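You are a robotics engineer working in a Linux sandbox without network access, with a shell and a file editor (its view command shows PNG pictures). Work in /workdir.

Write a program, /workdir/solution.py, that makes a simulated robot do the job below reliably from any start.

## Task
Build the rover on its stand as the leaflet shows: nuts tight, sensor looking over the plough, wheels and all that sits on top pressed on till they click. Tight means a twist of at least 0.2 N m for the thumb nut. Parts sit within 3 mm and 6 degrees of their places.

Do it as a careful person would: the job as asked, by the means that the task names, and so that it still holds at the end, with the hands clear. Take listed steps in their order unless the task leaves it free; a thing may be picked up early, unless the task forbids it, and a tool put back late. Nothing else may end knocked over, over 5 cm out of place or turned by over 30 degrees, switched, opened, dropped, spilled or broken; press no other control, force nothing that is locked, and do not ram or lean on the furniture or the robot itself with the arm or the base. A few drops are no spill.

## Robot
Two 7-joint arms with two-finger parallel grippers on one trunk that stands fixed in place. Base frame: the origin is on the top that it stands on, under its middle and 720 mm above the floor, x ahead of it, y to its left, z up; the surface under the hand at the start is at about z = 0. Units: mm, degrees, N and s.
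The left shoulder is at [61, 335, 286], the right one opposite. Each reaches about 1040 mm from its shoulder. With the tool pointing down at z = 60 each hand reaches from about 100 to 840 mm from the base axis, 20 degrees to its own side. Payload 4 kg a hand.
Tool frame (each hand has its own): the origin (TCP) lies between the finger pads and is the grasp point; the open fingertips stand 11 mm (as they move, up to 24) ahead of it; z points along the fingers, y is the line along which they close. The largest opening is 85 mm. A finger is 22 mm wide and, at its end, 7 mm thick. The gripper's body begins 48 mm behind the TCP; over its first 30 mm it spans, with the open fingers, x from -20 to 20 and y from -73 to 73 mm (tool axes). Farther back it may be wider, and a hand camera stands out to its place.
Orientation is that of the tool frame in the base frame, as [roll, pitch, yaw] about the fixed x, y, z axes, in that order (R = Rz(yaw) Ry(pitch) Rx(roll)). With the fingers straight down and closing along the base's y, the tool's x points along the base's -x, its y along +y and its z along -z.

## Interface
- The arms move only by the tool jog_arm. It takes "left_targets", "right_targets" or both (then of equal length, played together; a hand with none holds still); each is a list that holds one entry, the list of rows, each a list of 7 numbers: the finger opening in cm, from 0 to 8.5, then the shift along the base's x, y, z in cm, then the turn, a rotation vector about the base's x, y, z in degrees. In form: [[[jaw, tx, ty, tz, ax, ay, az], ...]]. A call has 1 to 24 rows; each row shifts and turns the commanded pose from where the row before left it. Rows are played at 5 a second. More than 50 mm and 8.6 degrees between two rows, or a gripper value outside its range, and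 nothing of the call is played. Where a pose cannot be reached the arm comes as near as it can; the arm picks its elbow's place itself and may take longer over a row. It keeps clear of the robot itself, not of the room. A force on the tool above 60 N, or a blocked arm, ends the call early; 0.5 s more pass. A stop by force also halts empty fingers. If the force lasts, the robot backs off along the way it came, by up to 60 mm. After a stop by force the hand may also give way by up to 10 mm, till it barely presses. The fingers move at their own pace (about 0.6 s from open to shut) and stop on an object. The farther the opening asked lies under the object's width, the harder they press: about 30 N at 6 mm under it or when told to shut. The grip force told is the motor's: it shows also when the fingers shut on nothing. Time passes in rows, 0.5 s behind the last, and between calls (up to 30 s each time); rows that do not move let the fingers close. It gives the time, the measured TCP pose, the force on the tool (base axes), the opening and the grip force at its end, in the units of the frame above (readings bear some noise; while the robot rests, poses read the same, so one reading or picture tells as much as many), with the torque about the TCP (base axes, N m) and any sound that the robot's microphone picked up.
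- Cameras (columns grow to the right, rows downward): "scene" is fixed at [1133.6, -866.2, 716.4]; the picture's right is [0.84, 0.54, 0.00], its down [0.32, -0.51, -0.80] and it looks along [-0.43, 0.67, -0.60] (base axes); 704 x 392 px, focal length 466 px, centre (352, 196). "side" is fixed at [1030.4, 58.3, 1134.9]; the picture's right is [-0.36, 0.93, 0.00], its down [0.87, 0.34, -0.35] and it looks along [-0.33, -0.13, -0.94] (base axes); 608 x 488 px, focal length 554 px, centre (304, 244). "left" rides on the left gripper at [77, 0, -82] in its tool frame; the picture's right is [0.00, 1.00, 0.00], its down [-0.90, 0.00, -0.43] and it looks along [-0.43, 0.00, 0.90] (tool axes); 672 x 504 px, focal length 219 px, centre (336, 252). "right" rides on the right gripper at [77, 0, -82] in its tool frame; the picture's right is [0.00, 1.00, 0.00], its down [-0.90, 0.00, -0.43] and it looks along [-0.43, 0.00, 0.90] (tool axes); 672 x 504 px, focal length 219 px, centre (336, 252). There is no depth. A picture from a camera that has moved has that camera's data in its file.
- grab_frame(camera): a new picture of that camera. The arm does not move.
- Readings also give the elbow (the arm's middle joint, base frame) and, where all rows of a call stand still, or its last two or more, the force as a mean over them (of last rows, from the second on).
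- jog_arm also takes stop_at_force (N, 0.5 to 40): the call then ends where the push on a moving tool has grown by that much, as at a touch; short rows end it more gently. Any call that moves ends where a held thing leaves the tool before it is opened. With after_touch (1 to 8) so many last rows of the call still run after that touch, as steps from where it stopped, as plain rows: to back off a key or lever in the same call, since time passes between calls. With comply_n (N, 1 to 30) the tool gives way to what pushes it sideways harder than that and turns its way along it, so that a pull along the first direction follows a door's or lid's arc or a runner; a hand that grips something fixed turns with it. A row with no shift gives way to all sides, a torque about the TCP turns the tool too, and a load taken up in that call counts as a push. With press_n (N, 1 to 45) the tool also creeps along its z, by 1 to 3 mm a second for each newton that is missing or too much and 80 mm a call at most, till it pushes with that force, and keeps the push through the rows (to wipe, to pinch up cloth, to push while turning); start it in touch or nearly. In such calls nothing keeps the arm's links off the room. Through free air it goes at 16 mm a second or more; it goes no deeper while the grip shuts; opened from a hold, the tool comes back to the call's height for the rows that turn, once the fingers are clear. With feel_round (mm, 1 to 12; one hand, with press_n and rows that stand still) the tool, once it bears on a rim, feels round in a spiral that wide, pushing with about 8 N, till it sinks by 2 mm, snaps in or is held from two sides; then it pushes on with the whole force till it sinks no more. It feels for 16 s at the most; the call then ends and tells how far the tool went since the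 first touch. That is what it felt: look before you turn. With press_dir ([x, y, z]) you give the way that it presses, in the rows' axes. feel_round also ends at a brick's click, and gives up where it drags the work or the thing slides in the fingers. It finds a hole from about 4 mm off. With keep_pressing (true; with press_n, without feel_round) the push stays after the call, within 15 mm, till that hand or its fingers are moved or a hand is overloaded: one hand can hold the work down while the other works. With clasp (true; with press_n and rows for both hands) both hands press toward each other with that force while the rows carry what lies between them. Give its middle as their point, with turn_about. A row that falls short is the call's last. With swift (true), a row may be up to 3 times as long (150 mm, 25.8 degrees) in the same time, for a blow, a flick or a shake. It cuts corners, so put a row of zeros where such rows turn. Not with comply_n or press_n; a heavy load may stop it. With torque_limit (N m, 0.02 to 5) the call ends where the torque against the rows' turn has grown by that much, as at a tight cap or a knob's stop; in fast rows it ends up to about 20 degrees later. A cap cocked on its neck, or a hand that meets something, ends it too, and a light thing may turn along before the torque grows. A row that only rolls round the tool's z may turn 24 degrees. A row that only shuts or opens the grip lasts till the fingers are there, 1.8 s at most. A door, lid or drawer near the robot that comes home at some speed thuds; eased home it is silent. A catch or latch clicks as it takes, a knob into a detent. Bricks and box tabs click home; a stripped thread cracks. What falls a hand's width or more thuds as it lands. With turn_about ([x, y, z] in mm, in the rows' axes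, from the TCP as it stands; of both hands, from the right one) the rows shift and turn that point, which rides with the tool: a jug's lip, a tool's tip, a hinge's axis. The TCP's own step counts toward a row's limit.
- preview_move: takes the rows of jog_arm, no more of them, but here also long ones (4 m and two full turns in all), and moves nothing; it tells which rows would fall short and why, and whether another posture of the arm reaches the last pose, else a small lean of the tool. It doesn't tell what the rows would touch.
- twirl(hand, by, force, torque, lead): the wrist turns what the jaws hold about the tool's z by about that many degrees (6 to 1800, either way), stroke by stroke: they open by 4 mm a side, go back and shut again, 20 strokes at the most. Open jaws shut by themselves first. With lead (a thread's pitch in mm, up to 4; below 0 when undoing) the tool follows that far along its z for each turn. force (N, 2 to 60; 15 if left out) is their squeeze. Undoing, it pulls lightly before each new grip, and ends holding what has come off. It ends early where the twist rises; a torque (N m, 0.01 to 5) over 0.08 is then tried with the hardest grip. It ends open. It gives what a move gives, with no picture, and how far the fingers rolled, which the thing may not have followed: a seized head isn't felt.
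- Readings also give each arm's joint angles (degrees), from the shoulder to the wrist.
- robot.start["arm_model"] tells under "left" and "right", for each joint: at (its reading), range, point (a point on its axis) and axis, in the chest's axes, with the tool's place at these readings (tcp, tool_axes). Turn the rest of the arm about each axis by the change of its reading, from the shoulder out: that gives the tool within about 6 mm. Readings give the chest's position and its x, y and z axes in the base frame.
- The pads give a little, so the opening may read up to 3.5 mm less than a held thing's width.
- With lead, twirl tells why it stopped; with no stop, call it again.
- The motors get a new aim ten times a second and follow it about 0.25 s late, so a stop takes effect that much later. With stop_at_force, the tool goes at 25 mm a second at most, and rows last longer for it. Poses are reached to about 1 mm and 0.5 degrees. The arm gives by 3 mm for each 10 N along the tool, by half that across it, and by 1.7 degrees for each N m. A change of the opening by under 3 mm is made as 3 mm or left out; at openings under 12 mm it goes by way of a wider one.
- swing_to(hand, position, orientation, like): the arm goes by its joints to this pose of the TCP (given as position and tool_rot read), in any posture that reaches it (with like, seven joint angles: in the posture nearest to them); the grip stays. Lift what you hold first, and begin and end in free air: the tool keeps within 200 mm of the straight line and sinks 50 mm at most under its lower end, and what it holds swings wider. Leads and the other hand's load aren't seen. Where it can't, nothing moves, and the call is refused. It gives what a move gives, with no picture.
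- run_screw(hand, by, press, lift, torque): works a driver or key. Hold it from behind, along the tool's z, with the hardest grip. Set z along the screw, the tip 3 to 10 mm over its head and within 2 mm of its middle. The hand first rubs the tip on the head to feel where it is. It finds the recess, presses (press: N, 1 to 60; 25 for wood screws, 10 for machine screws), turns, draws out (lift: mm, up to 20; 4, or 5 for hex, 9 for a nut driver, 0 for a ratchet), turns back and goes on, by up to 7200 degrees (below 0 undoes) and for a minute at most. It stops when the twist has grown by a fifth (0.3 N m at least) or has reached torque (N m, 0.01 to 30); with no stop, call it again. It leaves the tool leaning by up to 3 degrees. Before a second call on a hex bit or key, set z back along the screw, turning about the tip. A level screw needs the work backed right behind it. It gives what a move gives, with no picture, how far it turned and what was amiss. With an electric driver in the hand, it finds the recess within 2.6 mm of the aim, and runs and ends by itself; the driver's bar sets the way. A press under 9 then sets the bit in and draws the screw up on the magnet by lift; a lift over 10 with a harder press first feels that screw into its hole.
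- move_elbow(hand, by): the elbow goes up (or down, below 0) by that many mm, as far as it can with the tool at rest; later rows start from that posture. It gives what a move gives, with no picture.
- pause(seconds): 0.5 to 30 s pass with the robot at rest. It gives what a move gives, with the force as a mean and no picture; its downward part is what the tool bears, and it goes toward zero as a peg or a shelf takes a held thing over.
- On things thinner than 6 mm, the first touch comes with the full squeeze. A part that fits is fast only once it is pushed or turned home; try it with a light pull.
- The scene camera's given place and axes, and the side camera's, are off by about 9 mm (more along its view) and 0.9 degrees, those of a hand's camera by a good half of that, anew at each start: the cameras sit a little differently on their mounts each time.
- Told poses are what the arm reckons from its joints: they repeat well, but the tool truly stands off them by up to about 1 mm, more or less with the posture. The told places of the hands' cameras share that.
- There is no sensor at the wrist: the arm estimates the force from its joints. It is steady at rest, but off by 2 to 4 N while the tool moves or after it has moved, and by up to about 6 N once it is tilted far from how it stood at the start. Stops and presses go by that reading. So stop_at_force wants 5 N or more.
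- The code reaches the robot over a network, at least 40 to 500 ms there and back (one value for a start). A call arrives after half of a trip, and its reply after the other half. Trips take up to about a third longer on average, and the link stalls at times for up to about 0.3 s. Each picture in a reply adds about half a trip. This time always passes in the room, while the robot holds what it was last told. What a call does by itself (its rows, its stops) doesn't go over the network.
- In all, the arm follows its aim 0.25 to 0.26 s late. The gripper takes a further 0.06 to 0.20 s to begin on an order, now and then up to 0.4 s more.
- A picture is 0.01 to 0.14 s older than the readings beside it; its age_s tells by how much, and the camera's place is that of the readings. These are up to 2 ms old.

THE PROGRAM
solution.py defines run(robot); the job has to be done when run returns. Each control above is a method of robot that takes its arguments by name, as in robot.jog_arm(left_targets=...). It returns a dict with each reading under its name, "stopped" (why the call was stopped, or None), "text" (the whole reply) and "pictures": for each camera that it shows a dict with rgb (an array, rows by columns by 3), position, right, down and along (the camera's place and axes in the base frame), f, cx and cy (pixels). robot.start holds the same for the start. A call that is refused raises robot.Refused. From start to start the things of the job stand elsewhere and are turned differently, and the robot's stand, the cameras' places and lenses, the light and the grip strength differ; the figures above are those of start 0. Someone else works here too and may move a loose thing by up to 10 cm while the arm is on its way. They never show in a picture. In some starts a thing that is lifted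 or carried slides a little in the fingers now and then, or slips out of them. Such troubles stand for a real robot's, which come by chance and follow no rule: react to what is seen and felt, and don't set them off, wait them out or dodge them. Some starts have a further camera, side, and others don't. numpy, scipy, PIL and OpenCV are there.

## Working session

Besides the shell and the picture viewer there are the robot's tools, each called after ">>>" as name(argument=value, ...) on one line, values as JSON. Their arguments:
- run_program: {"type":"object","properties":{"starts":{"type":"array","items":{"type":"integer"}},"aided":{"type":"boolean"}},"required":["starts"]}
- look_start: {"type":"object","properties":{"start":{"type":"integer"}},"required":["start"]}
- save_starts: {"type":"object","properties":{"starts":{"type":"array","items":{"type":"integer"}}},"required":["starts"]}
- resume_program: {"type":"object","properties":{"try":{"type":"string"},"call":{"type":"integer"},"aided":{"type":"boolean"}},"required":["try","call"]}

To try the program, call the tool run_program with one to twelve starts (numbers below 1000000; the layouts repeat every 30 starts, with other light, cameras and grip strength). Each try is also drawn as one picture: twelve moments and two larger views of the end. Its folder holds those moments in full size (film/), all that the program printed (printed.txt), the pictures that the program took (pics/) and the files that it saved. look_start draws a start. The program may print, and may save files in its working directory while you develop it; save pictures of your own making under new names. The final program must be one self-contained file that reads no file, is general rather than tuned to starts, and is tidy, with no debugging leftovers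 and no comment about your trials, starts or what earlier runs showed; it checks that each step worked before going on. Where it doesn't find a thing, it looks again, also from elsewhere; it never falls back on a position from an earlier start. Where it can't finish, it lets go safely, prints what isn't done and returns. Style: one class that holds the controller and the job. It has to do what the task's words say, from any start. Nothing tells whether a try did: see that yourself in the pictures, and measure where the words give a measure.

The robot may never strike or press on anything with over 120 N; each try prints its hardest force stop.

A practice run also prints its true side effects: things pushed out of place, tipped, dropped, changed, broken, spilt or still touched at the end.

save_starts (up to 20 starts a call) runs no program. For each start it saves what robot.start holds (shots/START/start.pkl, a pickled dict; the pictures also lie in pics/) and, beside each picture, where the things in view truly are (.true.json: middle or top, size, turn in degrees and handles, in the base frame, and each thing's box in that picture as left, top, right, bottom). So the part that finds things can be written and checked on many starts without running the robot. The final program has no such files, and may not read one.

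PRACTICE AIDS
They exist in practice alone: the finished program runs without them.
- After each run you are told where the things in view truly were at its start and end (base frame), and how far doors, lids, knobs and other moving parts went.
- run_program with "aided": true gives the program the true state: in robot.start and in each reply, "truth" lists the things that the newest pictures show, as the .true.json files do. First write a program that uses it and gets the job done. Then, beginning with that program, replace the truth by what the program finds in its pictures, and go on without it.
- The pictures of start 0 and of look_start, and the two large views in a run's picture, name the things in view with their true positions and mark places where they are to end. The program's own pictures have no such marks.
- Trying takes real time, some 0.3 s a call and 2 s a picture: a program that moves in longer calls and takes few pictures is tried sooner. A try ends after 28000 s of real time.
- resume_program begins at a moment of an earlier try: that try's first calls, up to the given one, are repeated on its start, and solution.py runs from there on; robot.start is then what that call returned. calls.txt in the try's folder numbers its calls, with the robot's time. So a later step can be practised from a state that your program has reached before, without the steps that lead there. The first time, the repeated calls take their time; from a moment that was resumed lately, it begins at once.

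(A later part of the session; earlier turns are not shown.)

```bash
cd /workdir; ls; ls src dev; wc -l src/*.py
```

```text
dev
mont.py
pics
runs
shots
solution.py
src
start0
tab.py
tmp
dev:
C0.pkl
K13.pkl
L.py
S27.pkl
X13.pkl
ba.py
base.py
col.pkl
dims.txt
e1.py
e2.py
e3.py
e4.py
e5.py
e6.py
e7.py
e8.py
e9.py
fit2.py
fit3.py
fitm.py
geom.py
leaf.py
sharp.py
sol.py
t1.py
t2.py
t3.py
t4.py
t5.py
t6.py
t7.py
t8.py
u.py

src:
s1_geometry.py
s2_parts.py
s3_vision.py
s4_search.py
  171 src/s1_geometry.py
  170 src/s2_parts.py
  136 src/s3_vision.py
  189 src/s4_search.py
  666 total
```

```bash
cd /workdir; cat src/s1_geometry.py src/s2_parts.py
```

```text
"""Builds the rover on its stand, step by step as the leaflet shows.

Every thing is modelled as a few coloured convex prisms. The hand cameras find the things by
their colours and measure them by their edges; a planner picks the hand and the grip that suit
both the place where a part lies and its seat. Units are mm, degrees and N; poses are 4 x 4.
"""
from functools import lru_cache
from itertools import product
from types import SimpleNamespace as Record

import cv2
import numpy as np
from numpy.linalg import inv, norm
from scipy.optimize import least_squares
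from scipy.spatial import cKDTree
from scipy.spatial.transform import Rotation

# ---------------------------------------------------------------------------------- geometry

UP = np.array([0.0, 0.0, 1.0])
SIDES = (-1, 1)
BLACK, PALE, BLUE, RED, GREEN, YELLOW, METAL, ANY = range(8)


def altered(record, **changes):
    return Record(**{**vars(record), **changes})


def pose(at=(0, 0, 0), **turns):
    """The frame at a place, turned about its own axes in the order given."""
    frame = np.eye(4)
    for axis, angle in turns.items():
        i, j = ("xyz".index(axis) + np.array([1, 2])) % 3
        c, s = np.cos(np.radians(angle)), np.sin(np.radians(angle))
        frame[:, [i, j]] = frame[:, [i, j]] @ [[c, -s], [s, c]]
    frame[:3, 3] = at
    return frame


def motion(step):
    """The pose for a shift and a rotation vector."""
    frame = pose(step[:3])
    frame[:3, :3] = Rotation.from_rotvec(step[3:6], degrees=True).as_matrix()
    return frame


def turn_of(frame):
    return Rotation.from_matrix(frame[:3, :3]).as_rotvec(degrees=True)


def angle_between(a, b):
    return np.degrees(np.arccos(np.clip(a @ b, -1, 1)))


def carry(frame, points):
    return np.asarray(points, float) @ frame[:3, :3].T + frame[:3, 3]


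def unit(vectors):
    return vectors / np.maximum(norm(vectors, axis=-1, keepdims=True), 1e-9)


def span(extent):
    return (-extent, extent) if np.isscalar(extent) else extent


def prism(colour, section, extent, axis=2, smooth=False, solid=True, edged=True):
    """A convex section drawn out along an axis; one that isn't solid only marks its far rim."""
    corners = np.array([np.roll([a, b, c], axis + 1) for c in span(extent) for a, b in section])
    return Record(colour=colour, corners=corners * 1.0, smooth=smooth, solid=solid, edged=edged)


def box(colour, x, y, z, **options):
    (x0, x1), (y0, y1) = span(x), span(y)
    return prism(colour, [(x0, y0), (x1, y0), (x1, y1), (x0, y1)], z, **options)


def rod(colour, radius, extent, at=(0, 0), **options):
    count = 8 if radius < 5 else 14 if radius < 10 else 24
    angles = (np.arange(count) + 0.5) * 2 * np.pi / count
    radius *= np.pi / count / np.sin(np.pi / count)
    section = np.c_[np.cos(angles), np.sin(angles)] * radius + at
    return prism(colour, section, extent, smooth=True, **options)


def hole(radius, level, at=(0, 0), facing=1, axis=2):
    return rod(ANY, radius, (level - facing, level), at, axis=axis, solid=False)


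def faces_of(corners):
    """The outward planes of a prism: its sides, then its two ends."""
    count = len(corners) // 2
    axis, rim = corners[count] - corners[0], corners[:count]
    normals = unit(np.vstack([np.cross(np.roll(rim, -1, 0) - rim, axis), axis, axis]))
    origins = np.vstack([rim, corners[0], corners[count]])
    normals *= np.sign(((origins - corners.mean(0)) * normals).sum(1))[:, None]
    return np.c_[normals, -(normals * origins).sum(1)]


def bulk_of(prisms):
    """What the tests for touching and hiding need of some prisms."""
    faces = [faces_of(p.corners) for p in prisms if p.solid]
    corners = np.vstack([p.corners for p in prisms])
    middle = (corners.min(0) + corners.max(0)) / 2
    return Record(prisms=prisms, walls=np.vstack(faces), corners=corners, middle=middle,
                  firsts=np.cumsum([0] + [len(f) for f in faces[:-1]]),
                  radius=norm(corners - middle, axis=1).max())


def distance_to(shape, points):
    """How far points lie outside a shape; inside it is below zero."""
    heights = shape.walls[:, :3] @ points.T + shape.walls[:, 3:]
    return np.min([part.max(0) for part in np.split(heights, shape.firsts[1:])], 0)


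def hidden_by(shape, eye, points):
    start = (shape.walls[:, :3] @ eye + shape.walls[:, 3] + 0.05).astype("f4")
    end = (points @ shape.walls[:, :3].T + shape.walls[:, 3] + 0.05).astype("f4")
    with np.errstate(all="ignore"):
        crossing = start / (start - end)
    enters = np.where(start > 0, np.where(end > 0, 2, crossing), 0)
    leaves = np.where((start <= 0) & (end > 0), crossing, 1)
    return (np.maximum.reduceat(enters, shape.firsts, 1)
            < np.minimum.reduceat(leaves, shape.firsts, 1)).any(1)


def skin_of(corners, spacing):
    """Points all over a prism, and the number of the face that each lies on."""
    count = len(corners) // 2
    ends = [list(range(count)), list(range(count, 2 * count))]
    sides = [[i, (i + 1) % count, (i + 1) % count + count, i + count] for i in range(count)]
    points, faces = [], []
    for face, ring in enumerate(sides + ends):
        for k in range(1, len(ring) - 1):
            origin = corners[ring[0]]
            legs = corners[ring[k:k + 2]] - origin
            share = norm(np.cross(*legs)) / 2 / spacing ** 2
            number = int(share + len(points) * 0.618 % 1)
            mix = (np.arange(number)[:, None] + len(faces) + 1) * [0.7549, 0.5698] % 1
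            points.append(origin + np.where(mix.sum(1, keepdims=True) > 1, 1 - mix, mix) @ legs)
            faces += [face] * number
    return np.vstack(points), faces


def shape_of(prisms, spacing=2.5):
    """Prisms with their edges and with coloured points on their outside."""
    shape = bulk_of(prisms)
    planes, edges, skin = np.empty((0, 4)), [], []
    for p in prisms:
        n, first, faces = len(p.corners) // 2, len(planes), faces_of(p.corners)
        planes = np.vstack([planes, faces])
        for i in range(n if p.edged else 0):
            j = (i + 1) % n
            kinds = [(i + n, j + n, i, n + 1, True), (i, j, i, n, True),
                     (j, j + n, i, j, not p.smooth)]
            for a, b, f, g, sharp in kinds if p.solid else [(i + n, j + n, n + 1, n + 1, True)]:
                edges.append((p.corners[a], p.corners[b] - p.corners[a],
                              (first + f, first + g), sharp))
        if p.solid:
            points, on = skin_of(p.corners, spacing)
            skin.append(np.c_[points, faces[on, :3], np.full(len(on), p.colour)])
    skin = np.vstack(skin)
    skin = skin[distance_to(shape, skin[:, :3] + 0.2 * skin[:, 3:6]) > 0.1]
    shape.points, shape.normals, shape.colours = skin[:, :3], skin[:, 3:6], skin[:, 6].astype(int)
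    shape.starts, shape.runs, shape.between, shape.sharp = map(np.array, zip(*edges))
    shape.planes = planes
    cloud = np.vstack([shape.corners, shape.points])
    shape.cloud = cloud[np.unique(cloud // (2 * spacing), axis=0, return_index=True)[1]]
    return shape


# ------------------------------------------------------------------------------------ things


def chassis_prisms():
    """The chassis on its stand: origin on the table, x to the front."""
    prisms = [box(PALE, 109.6, 61.7, (26.6, 30.6)), box(ANY, 110, 45, (0, 26), edged=False),
              rod(BLACK, 7.9, (30.6, 50.1), (-98.1, 0)), hole(3.2, 50.1, (-98.1, 0)),
              box(BLACK, (90.4, 106), 15.7, (30.6, 50.1))]
    for s in SIDES:
        prisms += [box(BLACK, (s * 45, s * 79), 4.7, (30.6, 48.2)),
                   rod(METAL, 3, (48.2, 75), (s * 62, 0)),
                   box(BLACK, 25.7, (s * 45.1, s * 47.8), (30.6, 42.4)),
                   box(METAL, 40, (s * 58.4, s * 62), (30.6, 42.2)),
                   rod(METAL, 6.1, (30.6, 34.7), (98.1, s * 44.1)),
                   rod(METAL, 3, (34.7, 46.1), (98.1, s * 44.1)),
                   box(ANY, 21.9, (s * 62.5, s * 66), (0, 31.8), edged=False),
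                   box(ANY, (s * 110.2, s * 114.4), 29.9, (0, 31.8), edged=False)]
    for s, t in product(SIDES, SIDES):
        prisms += [box(BLACK, (s * 23.1, s * 25.7), (t * 16.3, t * 45.1), (30.6, 42.4)),
                   rod(METAL, 4.5, (30.6, 66.4), (s * 16, t * 53.1)),
                   rod(METAL, 3, (66.4, 73.1), (s * 16, t * 53.1))]
        for side in SIDES:
            cradle, wall = s * 62 + side * np.array([[13.1, 17.5], [5.9, 22]])
            prisms += [box(BLACK, cradle, (t * 4.7, t * 12.9), (30.6, 44.4)),
                       box(BLACK, cradle, (t * 48.1, t * 58.2), (30.6, 44.4)),
                       box(METAL, wall, (t * 58.2, t * 62), (30.6, 47.7))]
    return prisms


def clamp_prisms():
    legs = [box(BLUE, (s * 12.9, s * 17), (t * 18.6, t * 44), (0, 10.5))
            for s, t in product(SIDES, SIDES)]
    return [box(BLUE, 17, 44, (10.3, 17.9)), hole(3.8, 17.9)] + legs


def deck_prisms():
    prisms = [box(BLUE, 27.2, 61, (0, 6.2))]
    for s in SIDES:
        prisms += [box(BLACK, (s * 23.8, s * 27.6), 40.8, (6.2, 14.2)),
                   box(BLACK, 27.6, (s * 36.6, s * 40.8), (6.2, 14.2))]
        prisms += [hole(4, level, (s * 16, t * 53.4), facing)
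                   for t in SIDES for level, facing in ((6.2, 1), (0, -1))]
    return prisms


def plough_prisms():
    prisms = [box(PALE, 1.9, 58.6, (0, 34.4))]
    for s in SIDES:
        wing = [(-1.9, s * 58.6), (1.9, s * 58.2), (13.3, s * 83.2), (9.9, s * 84.8)]
        prisms += [prism(PALE, wing, (0, 34.4)),
                   box(PALE, (-28.3, -1.5), (s * 34.9, s * 52.9), (14.9, 22.4)),
                   hole(3.4, 22.4, (-18.8, s * 44)), hole(3.4, 14.9, (-18.8, s * 44), -1)]
    return prisms


SHAPES = {
    "chassis": shape_of(chassis_prisms()),
    "leaflet": shape_of([prism(PALE, [(3, 0), (276, -158), (3, -158)], 210, axis=1)], 7),
    "motor": shape_of([rod(BLACK, 12.5, (-25.8, -20.3), axis=1),
                       rod(METAL, 12.5, (-20.3, 4.8), axis=1),
                       rod(YELLOW, 12.5, (4.8, 25.8), axis=1), rod(ANY, 3.4, (25.8, 31.6), axis=1),
                       rod(METAL, 2, (31.6, 46.1), axis=1)], 2),
    "clamp": shape_of(clamp_prisms()),
    "nut": shape_of([rod(BLACK, 13.7, (4.9, 14.8)), rod(METAL, 7, (0, 4.9)),
                     hole(3.4, 14.8), hole(3.4, 0, facing=-1)], 1.5),
    "wheel": shape_of([rod(BLACK, 28.8, 10.3, axis=1), rod(PALE, 22.3, 11, axis=1),
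                       rod(BLUE, 7.6, (11, 12), axis=1), hole(3.4, -11, facing=-1, axis=1)]),
    "battery": shape_of([box(YELLOW, 21.7, 43.6, (0.5, 25.4)), box(PALE, 16, 35.4, (25.4, 26.3))]),
    "deck": shape_of(deck_prisms()),
    "controller": shape_of([box(GREEN, 22.8, 35.7, (0, 24.5))]),
    "plough": shape_of(plough_prisms()),
    "mast": shape_of([rod(BLACK, 6.8, (23.3, 49.5)), rod(PALE, 2.1, (49.5, 124)),
                      rod(ANY, 2.8, (8, 23.3), edged=False),
                      prism(RED, [(2, 92), (2, 121.6), (44, 107.5)], 0.6, axis=0)], 1.5),
    "sensor": shape_of([box(RED, 6.7, 21.5, (15.5, 38.1)), box(METAL, 3.3, 9.9, (0, 15.5))]
                       + [rod(METAL, 7.7, (6.7, 13.9), (s * 11.8, 26.5), axis=0) for s in SIDES],
                       2),
}


def turns(axis, count):
    return [pose(**{axis: 360 * k / count}) for k in range(count)]


def hold(at, width, bite, cost=0, **closing):
    """A place to grip a part: the fingers close along the x of a frame there.

    The fingertips reach past that place by the bite.
    """
    return Record(frame=pose(at, **closing), width=width, bite=bite, cost=cost)


def part(seats, entry, holds, rests, alike=(np.eye(4),), way=-UP, clicks=True, racked=0):
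    """How a kind of part is handled.

    seats: its poses on the chassis. way, entry: the direction in its own frame and the length
    of the move that puts it there. alike: the turns that leave it the same. rests: the ways in
    which it can lie besides upright. racked: how far a rack lifts it off the table.
    """
    return Record(seats=seats, entry=entry, holds=holds, rests=rests, alike=np.array(alike),
                  way=np.array(way, float), clicks=clicks, racked=racked)


def on_axles(y):
    return [pose((62 * s, y * t, 42.7), z=90 - 90 * t) for s, t in product(SIDES, SIDES)]


OVER, ON_SIDE, ON_END = pose(y=180), pose(y=90), pose(x=90)

# In the order of the leaflet's steps.
PARTS = {
    "motor": part(on_axles(31.5), 18,
                  [hold((0, 0, 0), 25, 9)] + [hold((0, 10 * s, 0), 25, 9, 3) for s in SIDES],
                  [ON_END], turns("y", 24), clicks=False, racked=4),
    "clamp": part([pose((62 * s, 0, 45)) for s in SIDES], 20,
                  [hold((0, y, 14), 34, 9, abs(y) / 8) for y in (0, -22, 22, -38, 38)]
                  + [hold((8, 30 * s, 9), 18, 9, 8, y=90) for s in SIDES],
                  [OVER, ON_SIDE, ON_END], turns("z", 2), clicks=False),
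    "nut": part([pose((62 * s, 0, 63)) for s in SIDES], 12, [hold((0, 0, 10), 28, 5.5)],
                [OVER, ON_SIDE], turns("z", 24), clicks=False),
    "wheel": part(on_axles(73.9), 15, [hold((0, 0, 0), 57.6, 11)],
                  [ON_END, pose(x=-90)], turns("y", 24), way=(0, -1, 0), racked=4.5),
    "battery": part([pose((0, 0, 30.6))], 12,
                    [hold((0, y, 15), 44, 8, abs(y) / 5) for y in (0, -30, 30)]
                    + [hold((0, 0, 13), 26, 4, 8, y=90)],
                    [OVER, ON_SIDE, ON_END], turns("z", 2), clicks=False),
    "deck": part([pose((0, 0, 66.4))], 7,
                 [hold((0, y, 8), 55, 5, abs(y) / 8) for y in (0, -22, 22, -45, 45)],
                 [OVER], turns("z", 2)),
    "controller": part([pose((0, 0, 72.6))], 8,
                       [hold((0, y, 17), 46, 6, abs(y) / 6) for y in (0, -22, 22)]
                       + [hold((0, 0, 12), 24, 4, 8, y=90)],
                       [OVER, ON_SIDE, ON_END], turns("z", 2)),
    "plough": part([pose((116.9, 0, 19.7))], 12,
                   [hold((0, y, 27), 4, 8, abs(y) / 5) for y in (0, -24, 24)]
                   + [hold((-16, 44 * s, 19), 18, 7, 10, z=90) for s in SIDES],
                   [pose(y=angle) for angle in (-34, -115, 90, 180)], racked=3.5),
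    "mast": part([pose((-98.1, 0, 27))], 18,
                 [hold((0, 0, 72), 4, 11), hold((0, 0, 39), 13.6, 8, 1),
                  hold((0, 0, 39), 13.6, 8, 2, z=90), hold((0, 0, 72), 4, 11, 4, z=90)],
                 [pose(y=95), pose(y=-95)], racked=8),
    "sensor": part([pose((98.2, 0, 34.6))], 16,
                   [hold((0, 0, 27), 44, 7, z=90), hold((3.6, 0, 29), 20.6, 6, 3)],
                   [OVER, ON_SIDE, pose(y=-90), ON_END, pose(x=-90)], racked=7),
}

PAD_EDGES = [((-8, 42.55, 10), (7, 42.55, 10)), ((-10.4, 42.55, 6), (-10.4, 42.55, -20)),
             ((8.8, 43.5, 10), (8.8, 48, 10)), ((10.5, 45, -26.4), (10.5, 48, -26.4))]


def fingertip(opening):
    """How far the fingertips stand ahead of the TCP."""
    return np.sqrt(57.15 ** 2 - (opening / 2 - 5.7) ** 2) - 32.9


@lru_cache(maxsize=None)
def gripper(opening):
    """The hand with its camera and wrist, in the tool frame."""
    y, tip = opening / 2, fingertip(opening)
    prisms = [rod(ANY, 46, (-310, -80)), box(ANY, (30, 104), 27, (-150, -70)),
              prism(ANY, [(-48, -16), (-48, 16), (-80, 40), (-80, -40)], 38, axis=1)]
    for s in SIDES:
        pad = [(y, tip), (y + 7, tip), (y + 8, tip - 38), (y, tip - 38)]
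        knuckle = [(y + 7, tip - 14), (y + 14, tip - 16), (y + 31, tip - 48), (y + 2, tip - 48)]
        links = [(y + 3, tip - 42), (y + 31, tip - 50), (max(y + 31, 63), tip - 100), (10, -78)]
        prisms += [prism(ANY, np.array(section) * [s, 1], half, axis=0)
                   for section, half in ((pad, 11), (knuckle, 13), (links, 20))]
    return bulk_of(prisms)
```

```bash
cd /workdir; cat src/s3_vision.py src/s4_search.py
```

```text
# ------------------------------------------------------------------------------------ vision


def view_of(picture, mount=np.eye(4), tool=None, opening=None):
    """A picture with its camera's pose; a hand camera's fingers are marked as blind."""
    told = pose(picture["position"])
    axes = np.transpose([picture[name] for name in ("right", "down", "along")])
    told[:3, :3] = Rotation.from_matrix(axes).as_matrix()
    image = cv2.GaussianBlur(np.asarray(picture["rgb"], "f4"), (0, 0), 0.6)
    view = Record(image=image, told=told, pose=told @ mount, focal=picture["f"],
                  centre=np.array([picture["cx"], picture["cy"]]) - 0.5,
                  open=np.ones(image.shape[:2], "u1"), tool=tool, tints=[])
    if tool is not None:
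        blot(view, view.open, gripper(round(opening)).prisms[2:], tool, 2)
    bench = np.array(list(product(range(300, 900, 10), range(-600, 600, 10), [0])))
    pixels = project(view, bench)
    wood = sample(image, pixels[sample(view.open, pixels) > 0])
    wood = wood[(wood[:, 0] > wood[:, 1]) & (wood[:, 1] > 1.1 * wood[:, 2])]
    view.wood = np.median(wood if len(wood) > 20 else image.reshape(-1, 3), 0)
    return view


def project(view, points):
    seen = (points - view.pose[:3, 3]) @ view.pose[:3, :3]
    return view.focal * seen[..., :2] / np.maximum(seen[..., 2:], 1) + view.centre


def sample(image, pixels):
    """The picture's values at any array of places; zero outside of it."""
    flat = pixels.reshape(-1, 2).astype("f4")
    grid = np.pad(flat, ((0, 512 - len(flat) % 512), (0, 0))).reshape(-1, 512, 2)
    values = cv2.remap(image, grid, None, cv2.INTER_LINEAR).reshape(-1, *image.shape[2:])
    return values[:len(flat)].reshape(pixels.shape[:-1] + image.shape[2:])


def blot(view, mask, prisms, frame, border):
    """Clears the part of a mask that some prisms cover."""
    for p in prisms:
        outline = cv2.convexHull(project(view, carry(frame, p.corners)).round().astype("i4"))
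        cv2.fillConvexPoly(mask, outline, 0)
        if border:
            cv2.polylines(mask, [outline], True, 0, 2 * border)


def without(view, things, border=1):
    """The view, blind also where these things stand."""
    mask = view.open.copy()
    for thing in things:
        blot(view, mask, SHAPES[thing.kind].prisms, thing.pose, border)
    return altered(view, open=mask)


def outline_of(shape, frame, view):
    """Points on the edges that the view shows of a shape, and the edges' directions."""
    eye = carry(inv(frame), view.pose[:3, 3])
    facing = (shape.planes[:, :3] @ eye + shape.planes[:, 3] > 0)[shape.between]
    edges = np.flatnonzero((facing[:, 0] != facing[:, 1]) | (facing[:, 0] & shape.sharp))
    ends = np.cumsum(norm(shape.runs[edges], axis=1))
    marks = np.arange(0.5, ends[-1], max(1.5, ends[-1] / 1200))
    index = np.searchsorted(ends, marks)
    directions = unit(shape.runs[edges[index]])
    points = (shape.starts + shape.runs)[edges[index]] - (ends[index] - marks)[:, None] * directions
    shown = sample(view.open, project(view, carry(frame, points))) > 0
    shown[shown] = ~hidden_by(shape, eye, points[shown])
    return points[shown], directions[shown]


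def match_edges(view, frame, points, directions, reach):
    """For points on a shape's edges, where the picture has an edge within reach (pixels)."""
    pixels = project(view, carry(frame, points))
    along = unit(project(view, carry(frame, points + 0.1 * directions)) - pixels)
    across = along[:, ::-1] * [1, -1]
    steps = np.arange(-reach - 1, reach + 1.01, 0.5)
    lines = pixels[:, None] + steps[:, None] * across[:, None]
    left, middle, right = (sample(view.image, lines + k * along[:, None]) / view.wood
                           for k in (-1, 0, 1))
    profile = (left + middle + right) / 3
    slope = norm(profile[:, 2:] - profile[:, :-2], axis=2)
    before, peak, after = slope[:, :-2], slope[:, 1:-1], slope[:, 2:]
    is_edge = (peak >= before) & (peak > after) & (peak > norm(left - right, axis=2)[:, 2:-2])
    is_edge &= sample(view.open, lines[:, 2:-2]) > 0
    merit = is_edge * np.sqrt(peak) * np.exp(-(steps[2:-2] / reach) ** 2)
    best = np.arange(len(points)), merit.argmax(1)
    bend = np.minimum(before - 2 * peak + after, -1e-6)
    offsets = steps[2:-2][best[1]] + (is_edge * 0.25 * (before - after) / bend)[best]
    return Record(view=view, points=points, across=across, offsets=offsets,
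                  strength=np.sqrt(np.minimum(peak, 0.4)),
                  pixels=pixels + offsets[:, None] * across,
                  weights=is_edge[best] * np.clip((peak[best] - 0.03) / 0.1, 0, 1))


def misses(match, frame, view=None):
    """By how many pixels the edges of a shape at this pose miss the picture's."""
    pixels = project(view or match.view, carry(frame, match.points))
    return ((pixels - match.pixels) * match.across).sum(1)


def best_step(matches, slopes, freedom):
    """Of many steps within the freedom, the one that lays a shape's edges on the strongest."""
    strength = np.vstack([m.strength for m in matches])
    picks, width = np.arange(0, len(strength), len(strength) // 700 + 1), strength.shape[1]
    rng, steps = np.random.default_rng(0), np.zeros((1, 6))
    for spread in (1, 0.4, 0.15):
        jumps = rng.uniform(-spread, spread, (900, 6)) * freedom
        steps = np.vstack([steps, np.resize(steps, (900, 6)) + jumps])
        columns = np.round(2 * steps @ slopes[:, picks]).astype(int) + width // 2
        merits = strength[picks, columns.clip(0, width - 1)] * (columns >= 0) * (columns < width)
        steps = steps[np.argsort(-merits.sum(1))[:15]]
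    return steps[0]


def fit(shape, frame, views, freedom, reaches=(9, 2.5, 2, 1.5), axes=np.eye(4)):
    """Moves a shape till its edges meet the pictures'; gives its pose and the share that do.

    freedom is how far it may be off along and about the axes.
    """
    pivot = axes.copy()
    pivot[:3, 3] = carry(frame, shape.middle)
    rest, step, stiffness = inv(pivot) @ frame, np.zeros(6), 4 / (np.square(freedom) + 1e-6)
    for reach in reaches:
        matches = [match_edges(v, frame, *outline_of(shape, frame, v), reach) for v in views]
        weights = np.concatenate([m.weights for m in matches])
        trials = [pivot @ motion(step + nudge) @ rest for nudge in 0.01 * np.eye(7, 6)]
        errors = np.array([np.concatenate([misses(m, t) for m in matches]) for t in trials])
        slopes = (errors[:6] - errors[6]) * 100
        change = best_step(matches, slopes, freedom) if reach > 5 else np.zeros(6)
        for scale in () if reach > 5 else (reach, reach / 2, reach / 3):
            weighted = slopes * weights / (1 + ((errors[6] + change @ slopes) / scale) ** 2) ** 2
            change = -np.linalg.solve(weighted @ slopes.T + np.diag(stiffness),
                                      weighted @ errors[6] + stiffness * step)
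        step += change
        frame = pivot @ motion(step) @ rest
    met = np.minimum(3 * weights, 1) * np.exp(-((errors[6] + change @ slopes) / 0.9) ** 2)
    return frame, met.sum() / (len(met) + 10)


def ramp(value, zero, one):
    return np.clip((value - zero) / (one - zero), 0, 1)


def tints_of(view):
    """For each pixel, how much it looks like each colour, with the table's wood as reference."""
    if not view.tints:
        r, g, b = cv2.split(np.log((view.image + 6) / (view.wood + 6)))
        light, red, blue = (r + g + b) / 3, r - g, b - g
        plain = ramp(red, 0.25, 0.12) * ramp(red, -0.5, -0.35) * ramp(blue, 0.7, 0.55)
        grey = plain * ramp(blue - red, 0.08, 0.22)
        black = plain * ramp(light - 0.4 * grey, -0.55, -0.9) * ramp(blue, -0.3, -0.05)
        view.tints.append(np.dstack([
            np.maximum(black, ramp(light, -1.2, -1.8)), grey * ramp(light, -0.9, -0.5),
            ramp(blue, 0.35, 0.6), ramp(red, 0.15, 0.35) * ramp(blue + 0.5 * red, 0, 0.2),
            ramp(red, -0.2, -0.35) * ramp(blue, 0.35, 0.2),
            ramp(blue - 0.25 * light, -0.1, -0.3) * ramp(abs(red), 0.3, 0.2),
            np.maximum(grey, ramp(abs(light), 0.2, 0.5))]).astype("f2"))
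    return view.tints[0].astype("f4")


CELL, CEILING = 3.0, 129
DOUBTFUL = 0.05


def colour_space(views, middle, reach):
    """For each cell over a piece of the table, how much the views agree on each colour there."""
    low = np.r_[middle[:2] - reach, 0]
    counts = (np.r_[2 * (middle - low)[:2], CEILING] / CELL).astype(int)
    sums = np.zeros((*counts[::-1], 8), "f4")
    for view in views:
        rows, columns = np.indices(view.open.shape)
        rays = unit(np.dstack([columns - view.centre[0], rows - view.centre[1],
                               np.full(rows.shape, view.focal)]))
        weight = view.open * (np.maximum(-rays @ view.pose[2, :3], 0) * 300 / view.pose[2, 3]) ** 2
        layers = (np.dstack([tints_of(view), view.open]) * weight[..., None]).astype("f4")
        halves = layers[..., :4].copy(), layers[..., 4:].copy()
        lens = np.c_[np.eye(3, 2) * view.focal, [*view.centre, 1]]
        camera = lens @ (inv(view.pose) @ pose(low))[:3] * [CELL, CELL, CELL, 1]
        for level, (k, half) in product(range(counts[2]), enumerate(halves)):
            plane = np.c_[camera[:, :2], camera[:, 2] * level + camera[:, 3]]
            sums[level, :, :, 4 * k:4 * k + 4] += cv2.warpPerspective(
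                half, plane, counts[:2].tolist(), flags=cv2.INTER_LINEAR | cv2.WARP_INVERSE_MAP)
    sums[..., :7] /= sums[..., 7:] + 0.1
    return Record(shares=sums, low=low, counts=counts)


def pattern_of(shape, frame):
    """Points that should and that shouldn't show a shape's colours from above, with weights."""
    upward = shape.normals @ frame[2, :3]
    chance = np.clip(upward + 0.35, 0, 1) * (shape.colours != ANY)
    chance *= carry(frame, shape.points)[:, 2] < CEILING
    chance /= np.sqrt(np.bincount(shape.colours, chance) + 1e-9)[shape.colours]
    picks = np.searchsorted(np.cumsum(chance), np.arange(1, 131) * 0.618034 % 1 * chance.sum())
    outside = shape.points[picks] + 8 * shape.normals[picks]
    outside += 3 * unit(outside - shape.middle)
    free = distance_to(shape, outside) > 5
    points = np.vstack([shape.points[picks] - shape.normals[picks], outside[free]])
    weights = np.r_[np.full(130, 1 / 130), np.full(free.sum(), -0.7 / free.sum())]
    return carry(frame, points), shape.colours[np.r_[picks, picks[free]]], weights


def likely_poses(shape, space, frames, count):
    """Slides the shape over the table in each of these attitudes; gives the best matches."""
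    nx, ny, nz = space.counts
    strides, shares, found = np.array([8, 8 * nx, 8 * nx * ny]), space.shares.ravel(), []
    colours = np.setdiff1d(shape.colours, [ANY, METAL])
    coloured = np.max([space.shares[..., c].max(0) for c in colours], 0) > 0.35
    rows, columns = np.nonzero(cv2.dilate(coloured.astype("u1"), np.ones((7, 7))))
    for frame in frames:
        frame = pose(-carry(frame, shape.middle) * [1, 1, 0]) @ frame
        points, colours, weights = pattern_of(shape, frame)
        cells = np.round(points / CELL).astype(int)
        cells[:, 2] = np.clip(cells[:, 2], 0, nz - 1)
        (x0, y0, _), (x1, y1, _) = -cells.min(0), space.counts - cells.max(0)
        inside = (columns >= x0) & (columns < x1) & (rows >= y0) & (rows < y1)
        places, offsets = (8 * (rows * nx + columns))[inside], cells @ strides + colours
        places = places[np.argsort(-shares[offsets[:14, None] + places].sum(0))[:1500]]
        merits = weights @ shares[offsets[:, None] + places]
        shifts = space.low + CELL * np.c_[places // 8 % nx, places // 8 // nx, 0 * places]
        for _ in range(count if len(places) else 0):
            best = merits.argmax()
            found.append((merits[best], pose(shifts[best]) @ frame))
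            merits[norm(shifts - shifts[best], axis=1) < 25] = -1
    return sorted(found, key=lambda match: -match[0])


def colour_match(shape, frame, views):
    """The share of a shape's visible skin that has its colour in the views."""
    picks = np.flatnonzero(shape.colours != ANY)[::len(shape.points) // 400]
    right, shown = np.zeros(ANY), np.zeros(ANY)
    for view in views:
        pixels = project(view, carry(frame, shape.points[picks]))
        seen = sample(view.open, pixels) > 0
        seen &= ~hidden_by(shape, carry(inv(frame), view.pose[:3, 3]), shape.points[picks])
        tints = sample(tints_of(view), pixels)[np.arange(len(picks)), shape.colours[picks]]
        right += np.bincount(shape.colours[picks], seen * tints, ANY)
        shown += np.bincount(shape.colours[picks], seen, ANY)
    return (right / np.sqrt(shown + 1)).sum() / (np.sqrt(shown).sum() + 1)


def middle_of(thing):
    return carry(thing.pose, SHAPES[thing.kind].middle)


def resting(shape, attitude, lift=0):
    return pose((0, 0, lift - carry(attitude, shape.corners)[:, 2].min())) @ attitude


def overlap(thing, other):
    """The share of a thing that lies inside another."""
    own, others = SHAPES[thing.kind], SHAPES[other.kind]
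    if norm(middle_of(thing) - middle_of(other)) > own.radius + others.radius:
        return 0
    return np.mean(distance_to(others, carry(inv(other.pose) @ thing.pose, own.cloud)) < 1)


def nearest_views(views, point, count=4):
    showing = [v for v in views if sample(v.open, project(v, point[None]))[0]]
    return sorted(showing, key=lambda v: norm(v.pose[:3, 3] - point))[:count]


def sighting(kind, frame, views, freedom, **options):
    """A thing as it is measured near a likely pose, with how well it matches (0 to 1)."""
    frame, edges = fit(SHAPES[kind], frame, views, freedom, **options)
    colours = colour_match(SHAPES[kind], frame, views)
    return Record(kind=kind, pose=frame, match=edges * min(1, 0.2 + 1.2 * colours))


def search(kind, attitudes, space, views, known, count=1, freedom=(5, 5, 1, 2, 2, 9)):
    """Finds up to so many things of a kind that aren't among the known ones."""
    def clashes(thing, others):
        return any(overlap(thing, o) + overlap(o, thing) > 0.25 for o in others)

    shape, tried, found = SHAPES[kind], [], []
    for merit, frame in likely_poses(shape, space, attitudes, count + 2):
        guess = Record(kind=kind, pose=frame)
        close = [t for t in tried if norm(middle_of(t) - middle_of(guess)) < 20]
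        if len(tried) >= 8 * count + 10 or merit < 0.08:
            break
        if len(close) >= 6 or any(norm(turn_of(inv(t.pose) @ frame)) < 20 for t in close):
            continue
        showing = nearest_views(views, middle_of(guess))
        if showing and not clashes(guess, known):
            tried.append(altered(sighting(kind, frame, showing, freedom), merit=merit))
    for thing in sorted(tried, key=lambda t: -t.match):
        if thing.match > DOUBTFUL and not clashes(thing, known + found):
            found.append(thing)
    return found[:count + 1]


def finger_error(views):
    """How the open fingers stand off their told place, from the views of their hand's camera."""
    lines = [np.array(line) * [1, s, 1] for line in PAD_EDGES for s in SIDES]
    points = np.vstack([np.linspace(*line, 8) for line in lines])
    directions = np.repeat([unit(b - a) for a, b in lines], 8, 0)
    blend = altered(views[0], image=np.mean([v.image / v.wood for v in views], 0), wood=0.6,
                    open=np.ones_like(views[0].open))
    match = match_edges(blend, blend.tool, points, directions, 5)
    return pose(least_squares(
        lambda x: np.r_[match.weights * misses(match, blend.tool @ pose(x)), x],
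        np.zeros(3), loss="soft_l1", f_scale=0.5).x)


def mount_error(shape, frame, views):
    """How a hand camera sits off its told place, from several views of one standing thing."""
    def placed(x):
        return frame @ pose((x[6], x[7], 0), z=x[8])

    def mounted(view, x):
        return altered(view, pose=view.told @ motion(x))

    def errors(x):
        return np.concatenate([m.weights * misses(m, placed(x), mounted(m.view, x))
                               for m in matches] + [x[:6] * [1, 1, 0.5, 9, 9, 9]])

    x = np.zeros(9)
    for freedom, reach in (((14, 14, 14, 0.7, 0.7, 4), 14), ((8, 8, 6, 0.5, 0.5, 2), 9),
                           ((3, 3, 3, 0.3, 0.3, 1), 3)):
        fits = [(view, *fit(shape, placed(x), [view], freedom, (reach, 3, 2, 1.5)))
                for view in views]
        bar = max([0.25] + [0.65 * share for _, _, share in fits])
        matches = [match_edges(view, seen, *outline_of(shape, seen, view), 1.5)
                   for view, seen, share in fits if share > bar]
        x = least_squares(errors, x, loss="soft_l1").x
        views = [mounted(view, x) for view in views]
    return motion(x) if len(matches) >= 4 else None
```

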